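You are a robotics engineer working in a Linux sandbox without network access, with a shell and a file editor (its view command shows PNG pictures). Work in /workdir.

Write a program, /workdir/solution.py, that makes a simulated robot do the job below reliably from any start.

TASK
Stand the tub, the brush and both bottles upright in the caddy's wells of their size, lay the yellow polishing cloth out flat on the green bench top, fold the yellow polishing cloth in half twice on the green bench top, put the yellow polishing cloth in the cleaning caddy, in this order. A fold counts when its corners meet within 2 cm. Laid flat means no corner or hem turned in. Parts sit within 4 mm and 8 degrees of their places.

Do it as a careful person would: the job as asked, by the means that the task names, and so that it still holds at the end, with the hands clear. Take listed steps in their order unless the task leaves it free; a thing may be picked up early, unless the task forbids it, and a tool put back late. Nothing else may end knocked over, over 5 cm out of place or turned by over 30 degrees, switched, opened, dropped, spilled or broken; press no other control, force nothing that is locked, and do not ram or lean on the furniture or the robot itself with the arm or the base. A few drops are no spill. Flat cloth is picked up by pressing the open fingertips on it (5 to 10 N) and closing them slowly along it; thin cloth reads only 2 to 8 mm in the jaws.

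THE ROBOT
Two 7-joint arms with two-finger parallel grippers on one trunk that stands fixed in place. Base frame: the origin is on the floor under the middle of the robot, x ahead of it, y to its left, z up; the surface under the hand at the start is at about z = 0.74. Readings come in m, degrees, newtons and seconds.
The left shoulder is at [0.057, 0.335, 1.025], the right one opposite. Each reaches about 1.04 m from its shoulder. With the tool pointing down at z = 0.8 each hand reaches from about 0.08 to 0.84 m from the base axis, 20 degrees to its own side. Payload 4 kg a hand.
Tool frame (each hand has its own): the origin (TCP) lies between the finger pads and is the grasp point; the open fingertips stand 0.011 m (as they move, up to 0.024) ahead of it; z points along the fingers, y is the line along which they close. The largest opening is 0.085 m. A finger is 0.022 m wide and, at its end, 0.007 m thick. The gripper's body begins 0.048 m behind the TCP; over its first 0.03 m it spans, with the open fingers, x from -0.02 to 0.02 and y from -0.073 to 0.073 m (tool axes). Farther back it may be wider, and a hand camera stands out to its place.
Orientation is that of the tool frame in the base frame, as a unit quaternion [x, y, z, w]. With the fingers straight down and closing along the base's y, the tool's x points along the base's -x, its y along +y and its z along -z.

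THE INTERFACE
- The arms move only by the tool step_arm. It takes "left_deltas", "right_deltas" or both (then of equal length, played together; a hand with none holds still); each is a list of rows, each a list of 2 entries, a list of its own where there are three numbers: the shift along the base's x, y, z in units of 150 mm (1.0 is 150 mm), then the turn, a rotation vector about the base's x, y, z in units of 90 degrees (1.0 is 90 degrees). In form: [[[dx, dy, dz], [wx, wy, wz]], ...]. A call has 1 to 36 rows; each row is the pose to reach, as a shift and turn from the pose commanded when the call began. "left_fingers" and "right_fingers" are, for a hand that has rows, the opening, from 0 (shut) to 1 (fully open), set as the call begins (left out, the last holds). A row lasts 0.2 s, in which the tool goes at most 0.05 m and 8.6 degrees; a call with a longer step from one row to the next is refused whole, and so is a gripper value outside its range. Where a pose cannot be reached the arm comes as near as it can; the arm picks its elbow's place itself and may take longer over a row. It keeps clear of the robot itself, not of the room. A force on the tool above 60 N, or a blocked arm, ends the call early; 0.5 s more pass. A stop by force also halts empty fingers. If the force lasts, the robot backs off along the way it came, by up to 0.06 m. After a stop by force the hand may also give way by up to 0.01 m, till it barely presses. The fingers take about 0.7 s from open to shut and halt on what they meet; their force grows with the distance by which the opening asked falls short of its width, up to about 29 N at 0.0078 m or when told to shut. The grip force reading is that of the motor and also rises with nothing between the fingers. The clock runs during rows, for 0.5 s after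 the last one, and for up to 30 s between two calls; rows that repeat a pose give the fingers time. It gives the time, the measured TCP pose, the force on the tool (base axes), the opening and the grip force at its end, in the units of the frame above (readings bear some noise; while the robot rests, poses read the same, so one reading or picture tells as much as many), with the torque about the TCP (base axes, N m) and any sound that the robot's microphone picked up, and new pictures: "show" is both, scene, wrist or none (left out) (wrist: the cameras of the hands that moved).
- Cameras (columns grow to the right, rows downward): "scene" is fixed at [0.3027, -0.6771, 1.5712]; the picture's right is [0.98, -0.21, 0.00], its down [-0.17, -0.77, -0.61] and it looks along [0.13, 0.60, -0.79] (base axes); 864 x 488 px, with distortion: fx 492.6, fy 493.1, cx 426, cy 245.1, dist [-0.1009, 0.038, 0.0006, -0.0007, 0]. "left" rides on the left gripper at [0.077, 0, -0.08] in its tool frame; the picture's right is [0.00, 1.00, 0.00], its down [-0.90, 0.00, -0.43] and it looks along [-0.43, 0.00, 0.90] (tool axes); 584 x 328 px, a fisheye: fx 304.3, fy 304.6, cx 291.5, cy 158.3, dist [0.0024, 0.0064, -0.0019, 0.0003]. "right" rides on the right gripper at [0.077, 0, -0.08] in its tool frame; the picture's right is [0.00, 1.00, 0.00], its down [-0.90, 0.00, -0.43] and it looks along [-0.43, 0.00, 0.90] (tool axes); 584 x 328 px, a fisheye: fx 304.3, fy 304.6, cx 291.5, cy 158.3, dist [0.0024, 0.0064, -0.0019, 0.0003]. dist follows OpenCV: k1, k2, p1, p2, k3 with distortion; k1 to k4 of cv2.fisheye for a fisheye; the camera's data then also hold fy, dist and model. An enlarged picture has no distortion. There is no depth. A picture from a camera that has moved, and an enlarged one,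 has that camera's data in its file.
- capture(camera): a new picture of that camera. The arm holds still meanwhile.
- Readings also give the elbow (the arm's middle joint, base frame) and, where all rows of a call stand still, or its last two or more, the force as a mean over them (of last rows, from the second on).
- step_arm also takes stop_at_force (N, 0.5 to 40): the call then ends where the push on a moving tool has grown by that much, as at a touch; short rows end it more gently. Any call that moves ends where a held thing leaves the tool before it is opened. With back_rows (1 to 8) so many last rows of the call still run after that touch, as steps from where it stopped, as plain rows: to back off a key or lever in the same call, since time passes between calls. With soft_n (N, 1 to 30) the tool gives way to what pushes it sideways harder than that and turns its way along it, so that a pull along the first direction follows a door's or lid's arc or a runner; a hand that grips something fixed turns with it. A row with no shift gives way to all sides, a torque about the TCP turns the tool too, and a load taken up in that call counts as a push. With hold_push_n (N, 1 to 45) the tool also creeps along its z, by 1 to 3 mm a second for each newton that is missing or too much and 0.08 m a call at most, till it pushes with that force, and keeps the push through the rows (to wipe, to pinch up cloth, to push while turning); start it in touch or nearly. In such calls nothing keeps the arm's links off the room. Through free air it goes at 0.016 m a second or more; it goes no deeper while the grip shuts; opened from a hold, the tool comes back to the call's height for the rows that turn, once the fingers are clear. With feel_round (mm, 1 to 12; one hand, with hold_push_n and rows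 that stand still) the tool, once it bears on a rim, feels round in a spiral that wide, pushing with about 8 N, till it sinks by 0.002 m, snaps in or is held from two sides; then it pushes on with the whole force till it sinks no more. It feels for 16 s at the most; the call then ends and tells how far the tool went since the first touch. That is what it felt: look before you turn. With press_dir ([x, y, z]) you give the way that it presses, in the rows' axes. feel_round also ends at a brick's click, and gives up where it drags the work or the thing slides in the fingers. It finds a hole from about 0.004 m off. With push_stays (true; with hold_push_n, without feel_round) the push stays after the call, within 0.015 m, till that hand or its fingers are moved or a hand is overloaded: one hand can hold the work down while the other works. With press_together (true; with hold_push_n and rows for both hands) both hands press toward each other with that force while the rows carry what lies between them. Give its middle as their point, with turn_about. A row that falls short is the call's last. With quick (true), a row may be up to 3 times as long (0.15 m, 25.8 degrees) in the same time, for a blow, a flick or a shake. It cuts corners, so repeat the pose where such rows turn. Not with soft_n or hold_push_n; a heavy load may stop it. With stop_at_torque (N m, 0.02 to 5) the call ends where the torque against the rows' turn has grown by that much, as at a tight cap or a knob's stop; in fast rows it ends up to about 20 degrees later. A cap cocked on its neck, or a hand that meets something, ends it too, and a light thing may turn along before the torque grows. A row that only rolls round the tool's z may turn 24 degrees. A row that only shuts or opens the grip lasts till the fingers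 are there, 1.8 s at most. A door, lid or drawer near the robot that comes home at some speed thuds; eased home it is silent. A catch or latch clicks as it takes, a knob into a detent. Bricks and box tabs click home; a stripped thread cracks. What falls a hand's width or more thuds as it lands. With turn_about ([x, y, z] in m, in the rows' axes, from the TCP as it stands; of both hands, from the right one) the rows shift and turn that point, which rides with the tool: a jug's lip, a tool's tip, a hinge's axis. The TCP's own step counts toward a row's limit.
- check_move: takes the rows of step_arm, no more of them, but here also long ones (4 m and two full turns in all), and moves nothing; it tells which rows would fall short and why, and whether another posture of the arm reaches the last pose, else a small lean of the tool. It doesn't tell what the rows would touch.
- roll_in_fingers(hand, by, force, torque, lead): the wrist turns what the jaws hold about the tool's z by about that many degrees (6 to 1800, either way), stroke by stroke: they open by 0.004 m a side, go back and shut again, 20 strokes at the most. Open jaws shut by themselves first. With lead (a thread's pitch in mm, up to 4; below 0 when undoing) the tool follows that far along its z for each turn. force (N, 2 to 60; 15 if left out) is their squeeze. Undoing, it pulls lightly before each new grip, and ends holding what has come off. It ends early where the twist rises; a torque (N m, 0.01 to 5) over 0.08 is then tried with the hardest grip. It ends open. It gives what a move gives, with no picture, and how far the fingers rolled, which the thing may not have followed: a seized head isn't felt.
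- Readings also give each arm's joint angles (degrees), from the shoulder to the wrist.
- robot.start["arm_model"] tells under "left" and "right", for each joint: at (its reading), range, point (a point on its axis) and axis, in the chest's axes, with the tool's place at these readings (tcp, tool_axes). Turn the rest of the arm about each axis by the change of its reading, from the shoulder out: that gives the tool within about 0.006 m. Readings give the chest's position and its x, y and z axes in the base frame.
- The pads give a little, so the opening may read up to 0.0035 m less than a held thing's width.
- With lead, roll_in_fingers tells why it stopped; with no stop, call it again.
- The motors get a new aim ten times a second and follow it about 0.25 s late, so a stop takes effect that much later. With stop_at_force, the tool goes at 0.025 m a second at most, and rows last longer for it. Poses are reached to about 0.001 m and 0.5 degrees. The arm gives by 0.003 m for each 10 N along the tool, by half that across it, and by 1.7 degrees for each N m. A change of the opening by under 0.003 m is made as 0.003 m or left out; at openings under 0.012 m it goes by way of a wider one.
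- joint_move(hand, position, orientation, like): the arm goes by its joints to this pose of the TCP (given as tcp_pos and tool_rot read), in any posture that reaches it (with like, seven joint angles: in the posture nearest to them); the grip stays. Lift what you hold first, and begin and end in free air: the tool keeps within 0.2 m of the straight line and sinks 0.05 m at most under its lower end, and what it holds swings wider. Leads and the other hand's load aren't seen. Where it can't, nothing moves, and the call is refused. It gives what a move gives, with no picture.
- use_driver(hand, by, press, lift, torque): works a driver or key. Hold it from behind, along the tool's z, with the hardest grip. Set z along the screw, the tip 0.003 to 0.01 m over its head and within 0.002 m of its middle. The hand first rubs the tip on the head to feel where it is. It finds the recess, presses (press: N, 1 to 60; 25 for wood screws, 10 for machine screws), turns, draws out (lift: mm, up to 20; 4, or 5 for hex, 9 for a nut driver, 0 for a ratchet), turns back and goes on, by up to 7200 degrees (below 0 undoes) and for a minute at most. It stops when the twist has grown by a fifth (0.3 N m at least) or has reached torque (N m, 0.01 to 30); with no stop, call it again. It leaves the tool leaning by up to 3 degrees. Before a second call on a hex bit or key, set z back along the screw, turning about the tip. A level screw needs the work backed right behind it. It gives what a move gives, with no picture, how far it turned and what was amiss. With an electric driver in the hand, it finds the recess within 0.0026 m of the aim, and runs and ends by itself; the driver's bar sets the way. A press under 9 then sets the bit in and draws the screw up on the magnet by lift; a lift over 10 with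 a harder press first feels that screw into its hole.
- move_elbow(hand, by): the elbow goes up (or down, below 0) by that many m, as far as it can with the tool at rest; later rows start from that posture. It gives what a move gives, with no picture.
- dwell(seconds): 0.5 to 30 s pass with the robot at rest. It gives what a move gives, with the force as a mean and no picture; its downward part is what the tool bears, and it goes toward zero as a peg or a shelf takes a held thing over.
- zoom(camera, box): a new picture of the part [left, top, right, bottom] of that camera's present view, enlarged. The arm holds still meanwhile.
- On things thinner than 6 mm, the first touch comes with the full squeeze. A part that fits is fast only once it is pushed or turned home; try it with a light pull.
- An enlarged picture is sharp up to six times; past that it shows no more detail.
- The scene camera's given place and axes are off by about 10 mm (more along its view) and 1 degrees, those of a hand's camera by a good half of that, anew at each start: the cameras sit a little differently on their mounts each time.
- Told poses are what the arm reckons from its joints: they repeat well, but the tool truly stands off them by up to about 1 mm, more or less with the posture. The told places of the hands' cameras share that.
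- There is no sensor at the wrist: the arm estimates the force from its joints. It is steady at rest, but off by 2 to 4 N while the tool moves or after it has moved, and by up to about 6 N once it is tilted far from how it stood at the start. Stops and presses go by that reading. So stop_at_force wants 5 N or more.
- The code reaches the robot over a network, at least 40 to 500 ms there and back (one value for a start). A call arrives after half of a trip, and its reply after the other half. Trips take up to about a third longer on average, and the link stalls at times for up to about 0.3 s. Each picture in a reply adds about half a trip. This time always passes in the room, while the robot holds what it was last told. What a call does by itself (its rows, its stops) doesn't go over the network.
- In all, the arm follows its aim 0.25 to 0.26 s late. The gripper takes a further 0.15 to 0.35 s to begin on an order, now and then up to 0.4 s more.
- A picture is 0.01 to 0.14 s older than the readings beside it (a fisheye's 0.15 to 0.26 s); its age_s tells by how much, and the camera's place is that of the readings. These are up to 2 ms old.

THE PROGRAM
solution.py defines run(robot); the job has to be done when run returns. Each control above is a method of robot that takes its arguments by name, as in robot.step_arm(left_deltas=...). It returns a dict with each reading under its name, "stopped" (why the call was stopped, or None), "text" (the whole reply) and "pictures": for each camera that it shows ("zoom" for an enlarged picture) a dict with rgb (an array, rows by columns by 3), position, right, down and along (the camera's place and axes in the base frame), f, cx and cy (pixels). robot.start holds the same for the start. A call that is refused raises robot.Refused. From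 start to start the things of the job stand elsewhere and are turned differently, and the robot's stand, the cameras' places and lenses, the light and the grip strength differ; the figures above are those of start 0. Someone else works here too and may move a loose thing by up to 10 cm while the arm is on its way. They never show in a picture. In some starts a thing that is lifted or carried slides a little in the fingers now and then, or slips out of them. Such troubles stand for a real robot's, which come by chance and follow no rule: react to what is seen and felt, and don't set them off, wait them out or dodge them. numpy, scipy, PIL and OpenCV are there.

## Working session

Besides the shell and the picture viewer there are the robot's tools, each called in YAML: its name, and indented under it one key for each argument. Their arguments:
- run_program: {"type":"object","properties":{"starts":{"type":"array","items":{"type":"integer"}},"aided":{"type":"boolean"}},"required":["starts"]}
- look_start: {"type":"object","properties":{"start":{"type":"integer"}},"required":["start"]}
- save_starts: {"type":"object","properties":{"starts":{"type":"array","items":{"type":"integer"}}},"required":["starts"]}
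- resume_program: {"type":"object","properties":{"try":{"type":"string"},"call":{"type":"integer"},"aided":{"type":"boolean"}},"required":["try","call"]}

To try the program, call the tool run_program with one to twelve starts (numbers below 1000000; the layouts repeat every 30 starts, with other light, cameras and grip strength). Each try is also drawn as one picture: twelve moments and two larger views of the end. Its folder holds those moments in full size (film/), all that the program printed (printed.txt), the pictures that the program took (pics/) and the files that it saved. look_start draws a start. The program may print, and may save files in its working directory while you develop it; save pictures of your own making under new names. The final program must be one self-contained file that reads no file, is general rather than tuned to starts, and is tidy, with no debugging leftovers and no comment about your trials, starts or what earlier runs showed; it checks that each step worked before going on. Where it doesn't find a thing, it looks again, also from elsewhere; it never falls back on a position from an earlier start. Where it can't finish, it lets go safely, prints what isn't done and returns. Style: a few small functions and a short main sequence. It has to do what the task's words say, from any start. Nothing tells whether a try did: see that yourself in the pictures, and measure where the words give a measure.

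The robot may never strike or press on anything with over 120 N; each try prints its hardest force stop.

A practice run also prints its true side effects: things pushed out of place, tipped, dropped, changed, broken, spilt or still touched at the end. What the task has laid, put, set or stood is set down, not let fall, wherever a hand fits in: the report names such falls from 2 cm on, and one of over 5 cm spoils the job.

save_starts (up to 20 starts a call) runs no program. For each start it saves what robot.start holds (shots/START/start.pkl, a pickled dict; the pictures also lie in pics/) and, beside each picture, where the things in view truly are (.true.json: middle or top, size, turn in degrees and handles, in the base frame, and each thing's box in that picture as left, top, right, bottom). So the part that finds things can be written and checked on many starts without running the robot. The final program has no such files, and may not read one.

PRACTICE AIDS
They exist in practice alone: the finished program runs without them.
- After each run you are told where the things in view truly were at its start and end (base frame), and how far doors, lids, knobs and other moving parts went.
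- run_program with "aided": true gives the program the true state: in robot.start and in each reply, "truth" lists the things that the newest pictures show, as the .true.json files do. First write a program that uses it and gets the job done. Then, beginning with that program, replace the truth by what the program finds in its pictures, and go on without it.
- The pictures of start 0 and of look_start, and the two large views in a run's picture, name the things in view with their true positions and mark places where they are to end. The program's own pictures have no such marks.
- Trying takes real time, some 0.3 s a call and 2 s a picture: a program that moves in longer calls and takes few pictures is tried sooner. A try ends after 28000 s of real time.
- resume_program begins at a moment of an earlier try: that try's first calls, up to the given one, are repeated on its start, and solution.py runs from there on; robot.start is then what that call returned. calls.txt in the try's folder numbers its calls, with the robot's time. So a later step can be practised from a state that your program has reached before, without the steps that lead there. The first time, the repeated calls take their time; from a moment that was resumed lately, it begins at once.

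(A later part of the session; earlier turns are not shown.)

```bash
cd /workdir && cat src/f_cloth.py src/z_main.py
```

```text
# ---------------------------------------------------------------- handling cloth

def free_spot(picture, near):
    """Middle of the free stretch of bench, right of the caddy, that the cloth is worked on."""
    points = grid(np.array([0.5, -0.1]), 0.6, 0.005)
    other = picture.clear * (1 - picture.mask("bench")) * (1 - cv2.dilate(np.uint8(cloth_mask(picture)), np.ones((13, 13))))
    other = cv2.morphologyEx(picture.sample(np.float32(other), points, BENCH), cv2.MORPH_OPEN, np.ones((3, 3)))
    free = (cv2.dilate(other, np.ones((81, 83))) < 0.5) & (points[..., 0] > 0.488) & (points[..., 1] < -0.06)
    return points[peak(points @ [-3, 1] - 9 * ~free)] if free.any() else near


def survey(rig, closest, z):
    """With the hands clear, the outline of the whole cloth from right above it. Also finds the free spot anew."""
    around, distance = rig.spot, 0.58
    rig.rise()
    for look in range(4):
        hand = HANDS[int(around[1] < 0.05)]
        rig.park(OTHER[hand])
        rig.swing(hand, viewpoint(hand, around, distance))
        outline, whole = search(rig, hand, around, lambda picture: trace_cloth(picture, z), "cloth", distance)
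        if look == 0:
            rig.spot = free_spot(rig.picture, rig.spot)
        centre = (outline.min(axis=0) + outline.max(axis=0)) / 2
        if whole and norm(centre - around) < 0.08 and distance <= closest:
            break
        around, distance = centre, closest if whole else 0.6
        closest = max(closest, distance) if look else closest
    return outline


def grip(hand, xy, heading, period=None):
    """A pose on the bench with both fingertips level; with a period, at the equivalent heading that is easiest."""
    return reachable(hand, pose(xy, BENCH, nearest(heading, easy_heading(hand, xy), period) if period else heading), True)


def raised(q, z):
    """The grip with the fingertips' lowest edge this much higher."""
    return q + (z + 0.011 * abs(np.sin(np.radians(q[4])))) * UP


def sight_corner(rig, expected, within):
    """Where the right camera sees the corner that is expected about there."""
    traced = trace_cloth(rig.look("right"), BENCH + 0.003)
    places = [corner.place for corner in find_corners(traced[0])] if traced else []
    print("RESULT   aim", [np.int32(1000 * (place - expected)).tolist() for place in places if norm(place - expected) < .06])  # DEV
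    return next((place for place in places if norm(place - expected) < within), expected)


def aimed(rig, grips, corner):
    """The grips, set right by a close look at the corner that the right hand is to take."""
    rig.move({hand: [q + 0.16 * UP, q + 0.065 * UP] for hand, q in grips.items()}, gap=0.042, wait=2)
    error = np.r_[sight_corner(rig, corner, 0.012) - corner, 0, 0, 0, 0]
    return {hand: q + error for hand, q in grips.items()}


def pinch(rig, grips, gap=0.04, push=7, thickness=0.0045, aside=None, shut=0.0):
    """Press the open fingertips on the cloth, shut them along it and lift the pleats a little.

    With `aside`, each hand comes down so far off its place and slides in, under any fold that overhangs it.
    """
    down = {hand: raised(q, thickness - 0.013 * (gap / OPEN) ** 2.6) for hand, q in grips.items()}
    off = {hand: q + np.r_[aside[hand], 0.003, 0, 0, 0] for hand, q in down.items()} if aside else down
    rig.move({hand: [q + min(rig.pose[hand][2] - q[2], 0.16) * UP, q + 0.02 * UP, q] for hand, q in off.items()}, gap=gap, step=0.045)
    if aside:
        rig.move({hand: [q + 0.003 * UP, q] for hand, q in down.items()}, step=0.008)
    if any(norm(rig.pose[hand][:2] - q[:2]) > 0.006 for hand, q in down.items()):
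        raise Trouble("a hand did not reach the cloth")
    rig.shift(grips, hold_push_n=push, press_dir=[0, 0, -1], wait=3)
    for _ in range(2):          # a pleat that buckles can end the call early
        with suppress(Trouble):
            rig.shift(grips, hold_push_n=push, press_dir=[0, 0, -1], gap=shut)
            break
    with suppress(Trouble):
        rig.shift(grips, [0, 0, 0.012], gap=shut)
    print("RESULT   pinched", [rig.gap(hand) for hand in grips])  # DEV
    if min(rig.gap(hand) for hand in grips) < 0.001:
        raise Trouble("a pinch took no cloth")


def middle(rig):
    return (rig.pose["left"][:2] + rig.pose["right"][:2]) / 2


def carry(rig, way, line=None, slack=0.0, **options):
    """Take the point between the hands through (x, y, z, lean along x, lean along y).

    On the way to the second point the hands wheel round it, till the left lies toward the azimuth `line`.
    """
    arm = rig.pose["left"][:2] - middle(rig)
    turn = 0 if line is None else nearest(line - azimuth(arm), 0, 360)
    way = [np.r_[point, np.zeros(5 - len(point)), turn * (k > 0)] for k, point in enumerate(way)]
    if turn:
        way[1:2] = np.linspace(way[0], way[1], int(abs(turn) // 12) + 2)[1:]
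    rig.move({hand: [leaned(pose(p[:2] + side * (norm(arm) - slack / 2) * unit(azimuth(arm) + p[5]), p[2],
                                 rig.pose[hand][3] + p[5]), p[3:5]) for p in way]
              for hand, side in SIDES.items()}, **options)


def drag(rig, end, toward, hang, travel, leans, height, **options):
    """Lay hanging cloth down by drawing it over the bench, while the fingers trail by the first and last lean."""
    profile = ((0, hang + 0.05), (0, hang + 0.012), (0.3, hang - 0.012), (0.5, 0.8 * hang),
               (0.8, hang / 4 + height / 2), (0.94, height + 0.008), (1, height))
    carry(rig, [(*(end - toward * travel * (1 - part)), BENCH + z, *(-toward * np.interp(part, [0.3, 0.9], leans)))
                for part, z in profile], **options)


def trail(rig, hand):
    """Let the cloth hang from this hand alone, and lay it lengthwise across the free spot."""
    rig.shift([OTHER[hand]], gap=0.04)
    rig.park(OTHER[hand])
    start, end, held = rig.spot - [0.14, 0], rig.spot + [0.17, 0], rig.pose[hand]
    heading = nearest(90, easy_heading(hand, end))
    high = [leaned(q, 30 * direction(q[:2] - SHOULDER[hand][:2])) for q in (pose(held[:2], 1.2, held[3]), pose(start, 1.2, heading))]
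    rig.move({hand: [*high, pose(end, BENCH + 0.02, heading)]})
    rig.shift([hand], gap=0.04)
    rig.drawn = 1


def let_go(rig):
    """After a mishap, lay down any cloth that is still held, and open the hands."""
    for hand in HANDS[::-1]:
        if 0.0005 < rig.gap(hand) < 0.018 and rig.pose[hand][2] > BENCH + 0.045:
            with suppress(Trouble):
                trail(rig, hand)
    with suppress(Trouble):
        rig.shift(HANDS, gap=0.04)


# ---------------------------------------------------------------- spreading

# Pinches at a corner: place along and inside the hem that is to hang between the hands, heading from it, and cost.
CORNER_GRIPS = {"left": ((0.0095, 0.0155, 0, 0), (0.0095, 0.0155, 180, 2e-4), (0.014, 0.0095, 90, 4e-4), (0.014, 0.0095, 270, 6e-4)),
                "right": ((0.028, 0.015, -90, 0), (0.028, 0.015, 90, 18e-4))}


def hand_points(q):
    return tcp(q) + rotation(q).apply([(0, 0.055, -0.07), (0, 0, -0.07), (0, -0.055, -0.07), (0.077, 0, -0.09)])


def feasible(rig, grips):
    """Whether the arms reach these grips, with the hands clear of each other and of the caddy."""
    points = [hand_points(q) for q in grips.values()]
    return (all(norm(a[:, None] - b).min() > 0.069 for a, b in combinations(points, 2))
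            and np.vstack(points)[:, 1].max() < rig.spot[1] + 0.2
            and all(abs(q[4]) < 35 and abs(q[3] - easy_heading(hand, q[:2])) < 155 and in_reach(hand, q) for hand, q in grips.items()))


def cheapest(rig, options):
    """Of options (cost, grips, ...), the cheapest that is feasible, without its cost; or None."""
    return next((option[1:] for option in sorted(options, key=lambda option: option[0]) if feasible(rig, option[1])), None)


def corner_grips(hand, corner):
    """Pinches at the corner: their cost, their pose, and the heading at which the hem points to the other hand."""
    hem = azimuth(corner.inward) - 45
    for along, inside, skew, cost in CORNER_GRIPS[hand]:
        q = grip(hand, corner.place + along * unit(hem) + inside * unit(hem + 90), hem + skew, 360)
        yield cost + 1e-4 * abs(q[4]), q, nearest(skew - 90 * SIDES[hand], q[3], 360)


def best_corners(rig, outline):
    """Grips on the two neatest corners that may end one hem, the headings to hang them at, and the corners; or None."""
    options = []
    for a, b in combinations(sorted(find_corners(outline), key=lambda corner: -corner.place @ unit(65)), 2):
        length = norm(a.place - b.place)
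        cost = a.flaw + b.flaw + 0.02 * length + 0.1 * (length < 0.11) + 0.002 * (a.place[1] - b.place[1] < 0.4 * length)
        for pair in product(corner_grips("left", a), corner_grips("right", b)):
            costs, grips, headings = zip(*pair)
            options.append((cost + sum(costs), *(dict(zip(HANDS, both)) for both in (grips, headings, (a, b)))))
    return cheapest(rig, options)


def best_hem(rig, outline):
    """If the cloth is mostly open, grips on a whole straight hem, best the one that trailed last, and the way to draw it."""
    if cv2.contourArea(np.float32(outline)) < 0.62 * SIDE ** 2:
        return None
    options = []
    for a, b in permutations(find_corners(outline), 2):
        along, length = direction(a.place - b.place), norm(a.place - b.place)
        path = abs(nearest(a.index - b.index, 0, len(outline))) * 0.001
        way = np.sign(across(along) @ (a.inward + b.inward))
        inward = way * across(along)
        if SIDE - 0.04 < length and path < min(1.08 * length, SIDE + 0.02) and along[1] > -0.3 and inward[0] * rig.drawn > -0.5:
            for inset in (0.014, 0.029, 0.044):
                grips = {"left": grip("left", a.place - inset * along + 0.013 * inward, azimuth(along) - 180, 360),
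                         "right": grip("right", b.place + 0.016 * along + 0.013 * inward, azimuth(along), 360)}
                options.append((inset / 4 - length - inward[0] * rig.drawn / 30 - along[1] / 100, grips, way))
    return cheapest(rig, options)


def skim(rig, by, lean=(0, 0)):
    """Move both hands along the bench, just over the cloth."""
    z = BENCH + 0.0055 + 0.02 * np.sin(np.radians(norm(lean)))
    rig.move({hand: reachable(hand, leaned(pose(q[:2] + by, z, q[3]), lean), True) for hand, q in rig.pose.items()}, step=0.01)


def lay_out(rig, centre, way, hang, lean):
    """Lay the hanging cloth down round a place, drawing it away from the robot (way 1) or toward it (-1), and let go."""
    toward = np.array([way, 0])
    end = centre + toward * (SIDE / 2 - 0.012)
    drag(rig, end, toward, hang, abs(end[0] - np.clip(end[0] - 0.4 * way, 0.22, 0.74)), (30 * (way < 0), -lean), 0.022)
    skim(rig, -0.004 * toward, lean * toward)
    rig.shift(HANDS, gap=0.04, wait=1)
    rig.drawn = way


def fetch(rig, outline):
    """Take the cloth's top layer with one hand, well clear of the caddy's walls and items, and trail it across the free spot."""
    locate_caddy(rig)
    inside = outline + 0.025 * direction(outline.mean(axis=0) - outline)
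    local = rig.caddy.local(inside)
    clear = inside[((np.abs(local) - CADDY / 2).max(axis=1) > 0.07) | (np.abs(local - COMPARTMENT).max(axis=1) < 0.05)]
    if not len(clear):
        raise Trouble("there is no safe place to take the cloth")
    xy = clear[np.random.choice(np.argsort(norm(clear - rig.spot))[:len(clear) // 2 + 1])]
    hand = HANDS[int(xy[1] < 0)]
    rig.park(OTHER[hand])
    pinch(rig, {hand: grip(hand, xy, rig.caddy.turn + 90, 180)}, 0.028, thickness=0.007)
    trail(rig, hand)


def stretch(rig, span):
    """Draw the hands that far apart, or till the cloth is taut. Returns half their distance."""
    arm = rig.pose["left"][:2] - middle(rig)
    by = np.r_[max(span / 2 - norm(arm), 0) * direction(arm), 0, 0, 0, 0]
    rig.move({hand: rig.pose[hand] + side * by for hand, side in SIDES.items()}, step=0.005, stop_at_force=6)
    return norm(rig.pose["left"][:2] - middle(rig))


def shake_out(rig, plan):
    """Lift the cloth by two corners, draw them apart and lay it down."""
    grips, headings, corners = plan
    pinch(rig, aimed(rig, grips, corners["right"].place), aside={hand: -0.018 * corner.inward for hand, corner in corners.items()})
    carry(rig, [(*middle(rig), 0.9), (*rig.spot, 1.1)])
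    half = stretch(rig, 0.21) - 0.005
    rig.move({hand: pose(rig.spot + [0, side * half], 1.1, np.clip(headings[hand], *easy_heading(hand, rig.spot) + [-125, 125]))
              for hand, side in SIDES.items()})
    stretch(rig, 0.24)
    lay_out(rig, rig.spot - [0, 0.02], 1, 0.25, 0)
    skim(rig, (0.045, 0))


def draw_flat(rig, plan):
    """Lift the cloth by one hem and lay it down with that hem leading."""
    grips, way = plan
    pinch(rig, grips)
    carry(rig, [(*middle(rig), 0.9), (*rig.spot, 1.1)], 90, slack=0.002)
    lay_out(rig, rig.spot, way, 0.28, 15)
    rig.shift(HANDS, [0, 0, 0.04], step=0.015)


# ---------------------------------------------------------------- folding and stowing

SPINE = 70                      # the way that the first fold comes to face


def fold_once(rig, quad):
    """Lift the cloth by its middle line, so that the halves hang together, and lay them down."""
    left, right = quad.facing(90).reshape(2, 2, 2).mean(axis=1)
    along = direction(right - left)
    pinch(rig, {"left": grip("left", left + 0.0155 * along, azimuth(along)),
                "right": grip("right", right - 0.0155 * along, azimuth(along))})
    toward, end, top = unit(SPINE), rig.spot + [0.015, 0.095], BENCH + 0.19
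    carry(rig, [(*middle(rig), top), (*(end - 0.26 * toward), top, *(-20 * toward))], SPINE + 90, slack=0.002, step=0.025, wait=2)
    drag(rig, end, toward, 0.14, 0.26, (20, 0), 0.014, step=0.02)
    rig.shift(HANDS, gap=0.025)
    rig.move({hand: np.r_[q[:3] - rotation(q).apply([0, 0, 0.07]), q[3:]] for hand, q in rig.pose.items()}, step=0.02)


def near_end(quad, depth, inset):
    """Grips side by side, so deep in the folded cloth's near end, and the way from there to its far end."""
    far, left, right, _ = quad.facing(SPINE)
    toward = direction(far - left)
    centre, arm = (left + right) / 2 + depth * toward, (across(toward) @ (left - right) / 2 - inset) * across(toward)
    return {hand: grip(hand, centre + side * arm, azimuth(toward) + 90 * side) for hand, side in SIDES.items()}, toward


def stroke(rig, hem, toward):
    """With shut fingers, brush the pleats that were left standing over and down to the hem."""
    def along(*way):
        return {hand: [raised(grip(hand, hem + by * toward + (0.072 * side - 0.7 * min(by + 0.045, 0)) * across(toward), rig.pose[hand][3]), z)
                       for by, z in way] for hand, side in SIDES.items()}

    rig.move(along((-0.105, 0.05)), gap=0, wait=2)
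    rig.move(along((-0.095, 0.014), (-0.045, 0.013), (-0.018, 0.0105), (0, 0.0085), (0.003, 0.0075), (0.003, 0.003), (0.003, 0.003),
                   (0.003, 0.05)), step=0.008)


def fold_again(rig, quad):
    """Take both layers at the strip's near end and turn them over onto its far end."""
    grips, toward = near_end(quad, 0.0163, 0.017)
    near, far = quad.facing(SPINE)[2:]
    pinch(rig, {hand: leaned(q, 4 * toward) for hand, q in aimed(rig, grips, near).items()}, 0.042, 12, 0.005)
    arc = ((0.024, 0.054), (0.072, 0.09), (0.144, 0.09), (0.204, 0.054))
    carry(rig, [(*(middle(rig) + by * toward), BENCH + z) for by, z in arc], step=0.02, wait=1)
    tail = 0.0415 - 0.6 * rig.gap("right")  # of cloth in the jaws; a tight pleat holds more than a loose one
    right = sight_corner(rig, far - 0.017 * toward, 0.03) - tail * toward + 0.016 * across(toward)
    end = middle(rig) + right - rig.pose["right"][:2]
    carry(rig, [(*end, BENCH + 0.02)], step=0.02)
    rig.shift(HANDS, gap=0.06, wait=2)
    rig.shift(HANDS, [0, 0, 0.045], step=0.015, wait=2)
    stroke(rig, end + 0.044 * toward, toward)


def over_caddy(rig, along, z, aside):
    """A point for carry over the compartment, leaning aside so and ahead as much as the right arm needs."""
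    xy, far = rig.caddy.place(along, 0.046), unit(rig.caddy.turn)
    right = pose(xy - norm(rig.pose["right"][:2] - middle(rig)) * across(far), BENCH + z)
    leans = [ahead * far + aside * across(far) for ahead in range(50)]
    return np.r_[xy, right[2], next((lean for lean in leans if in_reach("right", leaned(right, lean))), leans[-1])]


def stow(rig, quad):
    """Take the cloth by its last fold and draw it into the compartment over the far wall, which combs the layers even."""
    locate_caddy(rig)
    pinch(rig, near_end(quad, 0.0295, 0.018)[0], 0.07, 14, 0.009, shut=0.0065)
    way = [over_caddy(rig, *point) for point in ((0.125, 0.23, 8), (0.15, 0.18, 8), (0.15, 0.126, 8), (0.09, 0.11, 8),
                                                 (0.044, 0.06, 0), (0.02, 0.026, -8), (0.012, 0.014, -8))]
    way[-1][2] += 0.02 * np.sin(np.radians(way[-1][3]))
    carry(rig, [(*middle(rig), way[0][2]), *way[:2]], rig.caddy.turn + 90, step=0.03, wait=2)
    carry(rig, way[2:], step=0.015)
    rig.look("right")  # DEV
    rig.shift(HANDS, gap=0.04, wait=2)
    rig.shift(HANDS, [0, 0, 0.016], step=0.01)
    rig.shift(HANDS, [*(-0.05 * unit(rig.caddy.turn)), 0], step=0.01)


# ---------------------------------------------------------------- the cloth from heap to caddy

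def rectangle(outline, short, long):
    """The outline's quad if it is a neat rectangle of that size, which turned-in corners or uneven layers spoil."""
    quad = fit_quad(outline)
    errors = np.sort(quad.sides) - [short, short, long, long] - 0.003  # blur widens the outline
    return quad if np.abs(errors).max() < 0.0125 and quad.flaws.max() < 0.012 else None


def is_stowed(rig, outline):
    locate_caddy(rig)
    print("RESULT   in caddy", *(np.int32(f(rig.caddy.local(outline) - COMPARTMENT, axis=0) * 1000) for f in (np.min, np.max)))  # DEV
    return np.abs(rig.caddy.local(outline) - COMPARTMENT).max() < 0.125 and fit_quad(outline).sides.max() < SIDE / 2 + 0.05


def stow_cloth(rig):
    """Look at the cloth after each step; go on if the step worked, and else go back as far as need be."""
    last, repeats = 0, -1
    for _ in range(24):
        z = BENCH + (0.003, 0.003, 0.003, 0.006, 0.008, 0.012)[last]
        outline = survey(rig, 0.58 if last < 4 else 0.36, z)
        smooth = is_smooth(rig.picture, outline, z)
        quad = fit_quad(outline); print("RESULT after", last, rig.robot.n, np.int32(quad.sides * 1000), np.int32(quad.flaws * 1000), rig.robot.cloth())  # DEV
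        if last == 5 and smooth and is_stowed(rig, outline):
            return
        steps = [(fetch, outline), (shake_out, best_corners(rig, outline) if last < 3 else None), (draw_flat, best_hem(rig, outline))]
        if smooth:
            steps += [(fold_once, rectangle(outline, SIDE, SIDE)), (fold_again, rectangle(outline, SIDE / 2, SIDE)),
                      (stow, rectangle(outline, SIDE / 2, SIDE / 2))]
        ready = [k for k, (_, plan) in enumerate(steps[:last + 2]) if plan is not None and (k != last or repeats < 2)]
        stage = max(ready, default=0)
        last, repeats = stage, (repeats + 1) * (stage == last)
        step, plan = steps[stage]
        try:
            step(rig, plan)
        except (Trouble, rig.robot.Refused) as trouble:
            print("Trying again:", trouble)
            let_go(rig)
    raise Trouble("the cloth's steps kept failing")


# ---------------------------------------------------------------- the job

def run(robot):
    rig = Rig(robot)
    to_do = ["standing the items in their wells", "laying out, folding and stowing the cloth"]
    try:
        for hand in HANDS:
            rig.park(hand)
        for hand in HANDS[::-1]:
            calibrate(rig, hand)
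        stow_items(rig)
        to_do.pop(0)
        stow_cloth(rig)
        print("The items stand in their wells and the folded cloth lies in the caddy.")
    except (Trouble, robot.Refused) as trouble:
        print(f"Not done: {'; '.join(to_do)} ({trouble}).")
    with suppress(Trouble, robot.Refused):
        let_go(rig)
        rig.rise()
```

```bash
cd /workdir && for s in 24 17 8 23 11; do echo == $s; grep -E "RESULT (after|variant|forced|  in)|Trying" runs/055_start$s/log.txt | cut -c1-200; done; for s in 4 18 10 6 3 14 5; do echo == $s;  grep -E "RESULT (after [45]|variant|forced|  in)|Trying" runs/055_start$s/log.txt | cut -c1-200; done; python3 dev/t_c3.py 055
```

```text
== 24
RESULT variant {'sk': 0.002, 'rej': -1}
RESULT after 0 2 [165 224 221  50] [23 32 22 19] TRUE open 0.25 top 0.803 edges [125, 94, 188, 138] diag [157, 213] z [0, 0, 0, 0]
RESULT after 1 4 [296 307 313 311] [ 5  5  7 12] TRUE open 0.96 top 0.755 edges [312, 313, 308, 286] diag [440, 421] z [2, 0, 12, 0]
RESULT after 2 5 [314 309 310 314] [2 5 7 5] TRUE open 0.99 top 0.755 edges [310, 313, 308, 309] diag [439, 437] z [1, 0, 14, 0]
RESULT after 3 6 [157 310 155 319] [1 1 6 6] TRUE open 0.51 top 0.756 edges [5, 316, 3, 316] diag [319, 313] z [3, 0, 0, 3]
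RESULT after 4 10 [155 159 159 171] [8 3 7 3] TRUE open 0.28 top 0.764 edges [17, 23, 30, 30] diag [23, 24] z [0, 12, 22, 0]
RESULT after 0 12 [ 91 264 120 264] [20 19  8 17] TRUE open 0.3 top 0.793 edges [129, 92, 162, 125] diag [239, 40] z [0, 19, 4, 9]
RESULT after 1 14 [303 170 135 245] [17 23 31 37] TRUE open 0.44 top 0.78 edges [178, 24, 289, 207] diag [309, 167] z [0, 12, 0, 1]
RESULT after 1 16 [174 229 188 285] [16 15 16 23] TRUE open 0.48 top 0.775 edges [119, 201, 157, 260] diag [294, 238] z [0, 14, 2, 0]
== 17
RESULT variant {'sk': -0.004, 'rej': -1}
RESULT after 0 1 [ 35 197 245 174] [21 33 15 18] TRUE open 0.25 top 0.803 edges [125, 94, 188, 138] diag [157, 213] z [0, 0, 0, 0]
RESULT after 1 3 [220 258 286 296] [20 41  9 17] TRUE open 0.71 top 0.777 edges [310, 297, 201, 243] diag [379, 355] z [0, 0, 6, 0]
Trying again: a pinch took no cloth
RESULT after 2 4 [236 248 285 304] [18 26 14 10] TRUE open 0.73 top 0.778 edges [304, 302, 215, 259] diag [378, 380] z [1, 0, 10, 0]
RESULT after 2 5 [317 278 296 278] [25 13 18  7] TRUE open 0.88 top 0.77 edges [305, 290, 276, 293] diag [398, 425] z [3, 0, 9, 0]
RESULT after 2 6 [308 290 311 314] [18  3  6  9] TRUE open 0.95 top 0.756 edges [306, 317, 274, 291] diag [403, 435] z [1, 0, 12, 0]
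RESULT after 1 8 [292 277 315 275] [ 2 20  6  4] TRUE open 0.86 top 0.77 edges [238, 304, 236, 298] diag [359, 405] z [6, 2, 2, 11]
RESULT after 2 9 [310 292 313 318] [ 3 14  6  3] TRUE open 0.96 top 0.762 edges [311, 317, 277, 286] diag [406, 433] z [0, 13, 3, 21]
RESULT after 2 10 [304 309 315 305] [ 4 20  4  6] TRUE open 0.97 top 0.76 edges [296, 306, 283, 293] diag [401, 431] z [0, 10, 3, 19]
RESULT after 2 11 [314 288 307 312] [ 3 12  5  7] TRUE open 0.95 top 0.757 edges [309, 311, 275, 279] diag [401, 427] z [0, 9, 5, 16]
RESULT after 1 13 [295 265 317 283] [3 5 9 4] TRUE open 0.87 top 0.76 edges [281, 313, 256, 253] diag [386, 392] z [9, 0, 7, 14]
RESULT after 2 14 [308 289 313 306] [18  5  9 19] TRUE open 0.94 top 0.756 edges [275, 303, 280, 273] diag [392, 407] z [14, 0, 9, 0]
RESULT after 2 15 [303 279 315 304] [16  3  8 17] TRUE open 0.92 top 0.757 edges [290, 311, 248, 272] diag [396, 395] z [11, 0, 10, 0]
RESULT after 2 16 [311 281 309 300] [15  5  5 18] TRUE open 0.92 top 0.756 edges [288, 302, 251, 279] diag [400, 391] z [1, 6, 9, 0]
RESULT after 1 18 [290 271 317 221] [ 5 18 19 15] TRUE open 0.76 top 0.768 edges [189, 296, 244, 282] diag [350, 370] z [5, 4, 3, 12]
== 8
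RESULT variant {'sk': 0.002, 'rej': -1}
RESULT after 0 2 [166 219 216  50] [23 29 22 19] TRUE open 0.25 top 0.803 edges [125, 94, 188, 138] diag [157, 213] z [0, 0, 0, 0]
Trying again: a pinch took no cloth
RESULT after 1 4 [ 55 186 223 162] [18 28 13 19] TRUE open 0.25 top 0.799 edges [125, 94, 187, 141] diag [155, 214] z [0, 0, 3, 0]
RESULT after 1 6 [301 312 310 297] [ 7  4  6 11] TRUE open 0.96 top 0.758 edges [309, 313, 307, 283] diag [441, 416] z [0, 0, 4, 0]
RESULT after 2 7 [311 309 311 311] [4 6 5 4] TRUE open 0.99 top 0.753 edges [311, 312, 308, 308] diag [440, 435] z [0, 0, 5, 3]
RESULT after 3 8 [156 311 153 316] [1 1 6 6] TRUE open 0.51 top 0.756 edges [5, 315, 5, 317] diag [320, 312] z [3, 0, 0, 3]
RESULT after 4 12 [159 154 156 155] [1 2 3 3] TRUE open 0.27 top 0.758 edges [6, 5, 16, 19] diag [19, 9] z [4, 9, 17, 2]
RESULT after 5 17 [161 142 159 138] [6 3 3 6] TRUE open 0.22 top 0.779 edges [5, 11, 16, 13] diag [12, 9] z [32, 38, 25, 31]
== 23
RESULT variant {'sk': 0.002, 'rej': 4}
RESULT after 0 1 [165 220 219  51] [21 31 21 18] TRUE open 0.25 top 0.803 edges [125, 94, 188, 138] diag [157, 213] z [0, 0, 0, 0]
RESULT after 1 3 [226 249 222 315] [21 19 12 15] TRUE open 0.64 top 0.783 edges [311, 237, 238, 244] diag [387, 338] z [0, 0, 7, 0]
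RESULT after 2 4 [310 306 308 314] [2 6 9 9] TRUE open 0.97 top 0.754 edges [311, 305, 309, 299] diag [440, 425] z [0, 0, 0, 0]
RESULT after 3 5 [156 307 156 319] [ 3  2  5 11] TRUE open 0.51 top 0.755 edges [316, 12, 310, 5] diag [321, 305] z [0, 0, 0, 2]
RESULT after 4 9 [159 153 156 163] [3 1 2 5] TRUE open 0.27 top 0.762 edges [17, 16, 26, 12] diag [22, 17] z [17, 8, 0, 0]
RESULT forced
Trying again: a pinch took no cloth
RESULT after 0 11 [162 153 156 167] [2 2 5 7] TRUE open 0.27 top 0.766 edges [17, 22, 32, 12] diag [21, 23] z [17, 8, 0, 0]
RESULT after 1 14 [ 67 286 192 310] [19 52 21 15] TRUE open 0.35 top 0.771 edges [296, 31, 278, 13] diag [299, 275] z [0, 20, 7, 8]
RESULT after 1 18 [180 331 269 287] [21  7 24 13] TRUE open 0.67 top 0.771 edges [283, 145, 230, 291] diag [364, 267] z [4, 0, 30, 10]
RESULT after 2 19 [310 308 304 310] [6 7 2 2] TRUE open 0.97 top 0.754 edges [309, 308, 311, 303] diag [438, 434] z [7, 0, 0, 3]
RESULT after 3 20 [157 308 155 314] [2 2 5 4] TRUE open 0.51 top 0.755 edges [7, 313, 7, 316] diag [315, 313] z [4, 0, 1, 4]
RESULT after 4 24 [157 154 156 159] [2 3 2 2] TRUE open 0.27 top 0.76 edges [8, 19, 20, 7] diag [8, 21] z [2, 14, 8, 3]
RESULT after 5 29 [174 145 153 153] [11  4  4  2] TRUE open 0.24 top 0.786 edges [13, 19, 16, 19] diag [6, 26] z [16, 18, 20, 12]
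== 11
RESULT variant {'sk': -0.004, 'rej': 4}
RESULT after 0 1 [167 224 220  49] [24 29 23 20] TRUE open 0.25 top 0.803 edges [125, 94, 188, 138] diag [157, 213] z [0, 0, 0, 0]
Trying again: a pinch took no cloth
RESULT after 1 4 [152 221 218  62] [21 32 18 20] TRUE open 0.25 top 0.799 edges [125, 94, 186, 134] diag [150, 215] z [0, 0, 0, 0]
RESULT after 1 6 [288 306 318 310] [ 3  5  9 13] TRUE open 0.94 top 0.761 edges [308, 313, 303, 286] diag [438, 418] z [3, 0, 10, 0]
RESULT after 2 7 [313 312 313 310] [4 6 4 6] TRUE open 0.99 top 0.751 edges [309, 313, 307, 310] diag [444, 432] z [1, 0, 4, 0]
RESULT after 3 8 [157 313 155 320] [2 1 6 5] TRUE open 0.52 top 0.755 edges [8, 317, 5, 316] diag [321, 311] z [2, 0, 0, 2]
RESULT after 4 12 [160 156 158 162] [5 3 3 3] TRUE open 0.27 top 0.761 edges [7, 11, 8, 15] diag [13, 16] z [1, 10, 14, 0]
RESULT forced
RESULT after 0 15 [124 148 172 263] [30 14 73 22] TRUE open 0.24 top 0.795 edges [92, 86, 102, 60] diag [142, 92] z [1, 0, 2, 0]
RESULT after 1 17 [190 311 361 299] [41  9 49 22] TRUE open 0.72 top 0.774 edges [150, 226, 306, 210] diag [360, 185] z [9, 14, 0, 1]
RESULT after 2 18 [303 317 319 303] [ 3  5  6 10] TRUE open 0.98 top 0.759 edges [303, 314, 305, 281] diag [438, 411] z [4, 18, 0, 14]
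RESULT after 3 19 [311 157 320 154] [1 7 6 1] TRUE open 0.51 top 0.757 edges [299, 17, 311, 29] diag [320, 291] z [0, 14, 0, 0]
RESULT after 4 23 [157 154 157 159] [1 1 4 2] TRUE open 0.27 top 0.76 edges [29, 16, 5, 28] diag [20, 30] z [19, 5, 0, 0]
RESULT after 5 28 [160 141 161 149] [7 3 3 3] TRUE open 0.23 top 0.78 edges [18, 18, 10, 5] diag [16, 9] z [27, 39, 31, 31]
== 4
RESULT variant {'sk': -0.004, 'rej': -1}
RESULT after 4 10 [156 155 157 158] [0 3 2 1] TRUE open 0.26 top 0.761 edges [4, 10, 2, 15] diag [12, 14] z [2, 10, 12, 0]
RESULT after 5 15 [165 155 159 146] [3 5 3 2] TRUE open 0.24 top 0.773 edges [2, 9, 4, 15] diag [13, 11] z [19, 27, 31, 17]
== 18
RESULT variant {'sk': -0.004, 'rej': -1}
RESULT after 4 9 [162 157 157 159] [2 2 4 5] TRUE open 0.27 top 0.76 edges [8, 11, 3, 15] diag [13, 13] z [2, 12, 13, 0]
RESULT after 5 14 [164 147 159 145] [4 3 8 3] TRUE open 0.24 top 0.778 edges [7, 10, 16, 10] diag [8, 13] z [32, 36, 25, 27]
== 10
RESULT variant {'sk': 0.002, 'rej': -1}
RESULT after 4 10 [160 159 156 158] [4 2 4 2] TRUE open 0.27 top 0.757 edges [8, 3, 12, 15] diag [14, 11] z [1, 4, 14, 0]
RESULT after 5 15 [166 142 157 138] [3 3 4 2] TRUE open 0.23 top 0.783 edges [3, 8, 18, 10] diag [9, 10] z [35, 42, 29, 32]
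== 6
RESULT variant {'sk': -0.004, 'rej': -1}
RESULT after 4 9 [159 155 156 158] [2 1 4 2] TRUE open 0.27 top 0.758 edges [10, 10, 6, 13] diag [14, 14] z [3, 12, 13, 0]
RESULT after 5 14 [162 138 159 134] [4 4 3 3] TRUE open 0.21 top 0.787 edges [13, 10, 10, 11] diag [9, 11] z [32, 36, 26, 30]
== 3
RESULT variant {'sk': -0.004, 'rej': -1}
RESULT after 4 9 [159 156 157 159] [1 1 5 3] TRUE open 0.27 top 0.756 edges [6, 7, 6, 11] diag [11, 10] z [3, 10, 12, 1]
RESULT after 5 14 [163 146 161 145] [4 3 6 3] TRUE open 0.24 top 0.78 edges [5, 9, 17, 11] diag [11, 8] z [34, 39, 23, 32]
== 14
RESULT variant {'sk': 0.002, 'rej': -1}
RESULT after 4 12 [155 159 158 160] [1 2 3 2] TRUE open 0.27 top 0.758 edges [6, 13, 5, 14] diag [15, 14] z [3, 14, 13, 1]
RESULT after 5 17 [163 144 160 141] [6 3 2 1] TRUE open 0.24 top 0.776 edges [6, 14, 7, 14] diag [15, 14] z [27, 35, 30, 23]
== 5
RESULT variant {'sk': 0.002, 'rej': -1}
RESULT after 4 9 [160 158 159 161] [4 3 5 3] TRUE open 0.27 top 0.759 edges [8, 7, 8, 11] diag [8, 14] z [3, 8, 11, 1]
RESULT after 5 14 [163 140 161 147] [4 3 6 1] TRUE open 0.23 top 0.78 edges [7, 12, 16, 8] diag [5, 16] z [28, 39, 25, 23]
055_24  p1 z3  0 e03 313 e23 286| flat z[ 1  0 14  0]  e03 310 e23 309 e12 308| f1 c3-c0[-2  4]    c2-c1[-2  2]    z[3 0 0 3]     |  31 
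055_4   p1 z3  0 e03 313 e23 298| flat z[0 0 8 0]      e03 309 e23 310 e12 306| f1 c3-c0[-2  4]    c2-c1[-2  3]    z[2 1 2 2]     |  16  15
055_8   p1 z3  0 e03 309 e23 284| flat z[0 0 5 3]      e03 311 e23 308 e12 308| f1 c3-c0[-2  4]    c2-c1[-4  3]    z[3 0 0 3]     |  20  16
055_14  p1 z3  0 e03 313 e23 300| flat z[ 0  1 10  0]  e03 309 e23 311 e12 309| f1 c3-c0[-3  4]    c2-c1[-3  3]    z[1 4 3 1]     |  16  16
055_3   p1 z3  0 e03 313 e23 260| flat z[2 0 0 0]      e03 309 e23 308 e12 307| f1 c3-c0[-6  3]    c2-c1[-5  4]    z[2 0 0 1]     |  11  18
055_10  p1 z3  0 e03 298 e23 279| flat z[ 0  0 10  4]  e03 309 e23 313 e12 306| f1 c3-c0[-4  6]    c2-c1[-4  1]    z[0 0 0 0]     |  16  18
055_5   p1 z3  0 e03 308 e23 281| flat z[5 0 3 0]      e03 311 e23 313 e12 307| f1 c3-c0[-7  3]    c2-c1[-6  2]    z[3 0 0 1]     |  15  16
055_11  p1 z3  0 e03 308 e23 287| flat z[1 0 4 0]      e03 309 e23 310 e12 307| f1 c3-c0[-5  6]    c2-c1[-4  3]    z[2 0 0 2]     |  16  18
055_18  p1 z3  0 e03 306 e23 247| flat z[0 0 3 0]      e03 307 e23 310 e12 308| f1 c3-c0[-8  4]    c2-c1[-4  3]    z[2 0 0 2]     |  16  16
055_6   p1 z3  0 e03 296 e23 270| flat z[0 0 0 7]      e03 307 e23 309 e12 305| f1 c3-c0[-8  4]    c2-c1[-4  2]    z[0 0 0 1]     |  14  13
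055_23  p1 z3  0 e03 312 e23 245| flat z[0 0 0 0]      e03 311 e23 299 e12 309| f1 c3-c0[-294  115] c2-c1[-287  116] z[0 0 0 2]     |  26  26
```

```bash
cd /workdir && cat src/e_outline.py && cat dev/x55.py && cat dev/aft.py
```

```text
# ---------------------------------------------------------------- the cloth's outline

class Corner(NamedTuple):
    place: np.ndarray
    inward: np.ndarray          # along the bisector
    flaw: float                 # by how much the outline there differs from a neat corner
    index: int                  # in the outline


class Quad(NamedTuple):
    corners: np.ndarray         # anticlockwise
    flaws: np.ndarray           # the outline's largest departure from it, round each corner

    @property
    def sides(self):
        return norm(self.corners - np.roll(self.corners, 1, axis=0))

    def facing(self, degrees):
        """The corners, beginning with the two of the side that faces that way."""
        first = np.argmax((self.corners + np.roll(self.corners, -1, axis=0)) @ unit(degrees))
        return np.roll(self.corners, -first, axis=0)


def cloth_mask(picture, scale=1):
    rgb = cv2.resize(picture.rgb, None, fx=scale, fy=scale, interpolation=cv2.INTER_CUBIC)
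    yellow = np.uint8(rgb[..., 2] + 8 < 0.54 * (rgb[..., 1] + 8))
    sheen = cv2.dilate(yellow, np.ones((4 * scale + 1,) * 2)) & (rgb[..., 0] > 1.15 * rgb[..., 1])
    return largest_blob(yellow | sheen)


def trace_cloth(picture, z):
    """The cloth's outline, anticlockwise in steps of 1 mm, and whether all of it is in view; or None."""
    mask = np.uint8(cloth_mask(picture, 3))
    if mask.sum() < 9000:
        return None
    pixels = (cv2.findContours(mask, cv2.RETR_EXTERNAL, cv2.CHAIN_APPROX_NONE)[0][0][:, 0] - 1) / 3
    open_view = cv2.erode(picture.clear, np.ones((5, 5)), borderValue=0)
    points = gaussian_filter1d(picture.on_level(pixels, z), 2, axis=0, mode="wrap")
    length = np.cumsum(norm(points - np.roll(points, 1, axis=0)))
    outline = np.transpose([np.interp(np.arange(0, length[-1], 0.001), length, p, period=length[-1]) for p in points.T])
    return outline, open_view[tuple(np.int32(pixels).T[::-1])].min() > 0


def is_smooth(picture, outline, z):
    """Whether no ridge or turned-back layer shows within the outline."""
    points = grid(outline.mean(axis=0), 0.25, 0.001)
    shade = np.log(picture.sample(picture.rgb[..., 1], points, z) + 10)
    inside = cv2.fillPoly(np.zeros_like(shade), [np.int32((outline - points[0, 0])[:, ::-1] * 1000)], 1)
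    relief = np.abs(gaussian_filter(shade, 1.5) - gaussian_filter(shade, 3))[distance_transform_edt(inside) > 21]
    print("RESULT   relief", int(1000 * np.percentile(np.r_[relief, 0], 99)))  # DEV
    return (relief > 0.032).sum() < 0.01 * relief.size


def find_corners(outline, leg=20):
    """Places where two straight edges of the outline meet at about a right angle, the neatest first."""
    steps = np.arange(-leg, leg + 1)
    pieces = (outline @ [1, 1j])[(np.arange(len(outline))[:, None] + steps) % len(outline)]
    fits = []
    for angle in (80, 90, 100, 110):
        model = 0.001 * np.abs(steps) * np.exp(-0.5j * np.radians(angle) * np.sign(steps))
        turn = np.exp(1j * np.angle(pieces @ np.conj(model - model.mean())))
        tip = pieces.mean(axis=1) - turn * model.mean()
        flaw = np.abs(pieces - tip[:, None] - turn[:, None] * model).max(axis=1) + 2e-5 * abs(angle - 90)
        fits.append([flaw, tip.real, tip.imag, turn.real, turn.imag])
    fits = np.array(fits)
    fits = fits[fits[:, 0].argmin(axis=0), :, np.arange(len(outline))]
    best = np.nonzero(fits[:, 0] == minimum_filter1d(fits[:, 0], 2 * leg, mode="wrap"))[0]
    return [Corner(fits[k, 1:3], fits[k, 3:], fits[k, 0], k) for k in best[np.argsort(fits[best, 0])] if fits[k, 0] < 0.005]


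def fit_quad(outline):
    """The four straight sides that fit the outline best."""
    box = cv2.boxPoints(cv2.minAreaRect(np.float32(outline * 1000))) / 1000
    ends = np.sort([np.argmin(norm(outline - corner)) for corner in box])
    normals, offsets = [], []
    for first, count in zip(ends, np.diff(ends, append=ends[0] + len(outline))):
        side = np.roll(outline, -first, axis=0)[count // 8:max(count * 7 // 8, 2)]
        normals.append(np.linalg.svd(side - side.mean(axis=0), full_matrices=False)[2][1])
        offsets.append(normals[-1] @ side.mean(axis=0))
    corners = np.array([np.linalg.lstsq([normals[k - 1], normals[k]], [offsets[k - 1], offsets[k]], rcond=None)[0] for k in range(4)])
    astray = np.abs(outline @ np.transpose(normals) - offsets).min(axis=1)
    distances = norm(outline[:, None] - corners)
    flaws = [astray[distances.argmin(axis=1) == k].max(initial=distances[:, k].min()) for k in range(4)]
    return Quad(corners, np.array(flaws))


SUB=[("range(24)","range(14)"),
("    skim(rig, -0.004 * toward, lean * toward)","    skim(rig, (P['sk'] if lean else -0.004) * toward, lean * toward)"),
("    carry(rig, way[2:], step=0.015)\n","    rig.look('right')\n    carry(rig, way[2:], step=0.015)\n"),
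("        if last == 5 and smooth and is_stowed(rig, outline):","        if last == P['rej']:\n            smooth = False; P['rej'] = -1; print('RESULT forced')\n        elif last == 5:")]
S=[4,24,18,10,6,8,3,14,17,5,11,23]
VAR={s:dict(sk=[-.004,.002][k%2],rej={11:4,23:4}.get(s,-1)) for k,s in enumerate(S)}
# aft.py run start:idx,... [half] -> rectified views (x up) at 'RESULT after' looks
exec(open('/workdir/dev/lib.py').read()); import re
ims=[]; half=float(sys.argv[3]) if len(sys.argv)>3 else .2; W=int(sys.argv[4]) if len(sys.argv)>4 else 400
for spec in sys.argv[2].split(','):
    s,idx=spec.split(':'); d=f'/workdir/runs/{sys.argv[1]}_start{s}'; A=re.findall(r'RESULT after (\d) (\d+)',open(d+'/log.txt').read())
    for i in (range(len(A)) if idx=='*' else map(int,idx.split('+'))):
        p=load(glob.glob(f'{d}/{int(A[i][1]):03d}_*.pkl')[0]); o=trace_cloth(p,.743)[0]; c=(o.min(0)+o.max(0))/2; st=2*half/W
        g=grid(c,half,st)[::-1,::-1][:W,:W]; im=np.uint8(np.clip(p.sample(p.rgb,g,.743),0,255))[:,:,::-1].copy(); px=lambda xy:(int((c[1]+half-xy[1])/st),int((c[0]+half-xy[0])/st))
        C=true(p,'cloth','own_corners')
        if C is not None:
            for k,q in enumerate(C): cv2.circle(im,px(q),2,(0,0,255),-1); cv2.putText(im,str(k),px(q),0,.5,(255,0,0),1)
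        cv2.putText(im,f'{s}:{i} after {A[i][0]}',(4,14),0,.5,(0,0,255),1); ims.append(im)
sheet(ims,int(sys.argv[5]) if len(sys.argv)>5 else 4)
```

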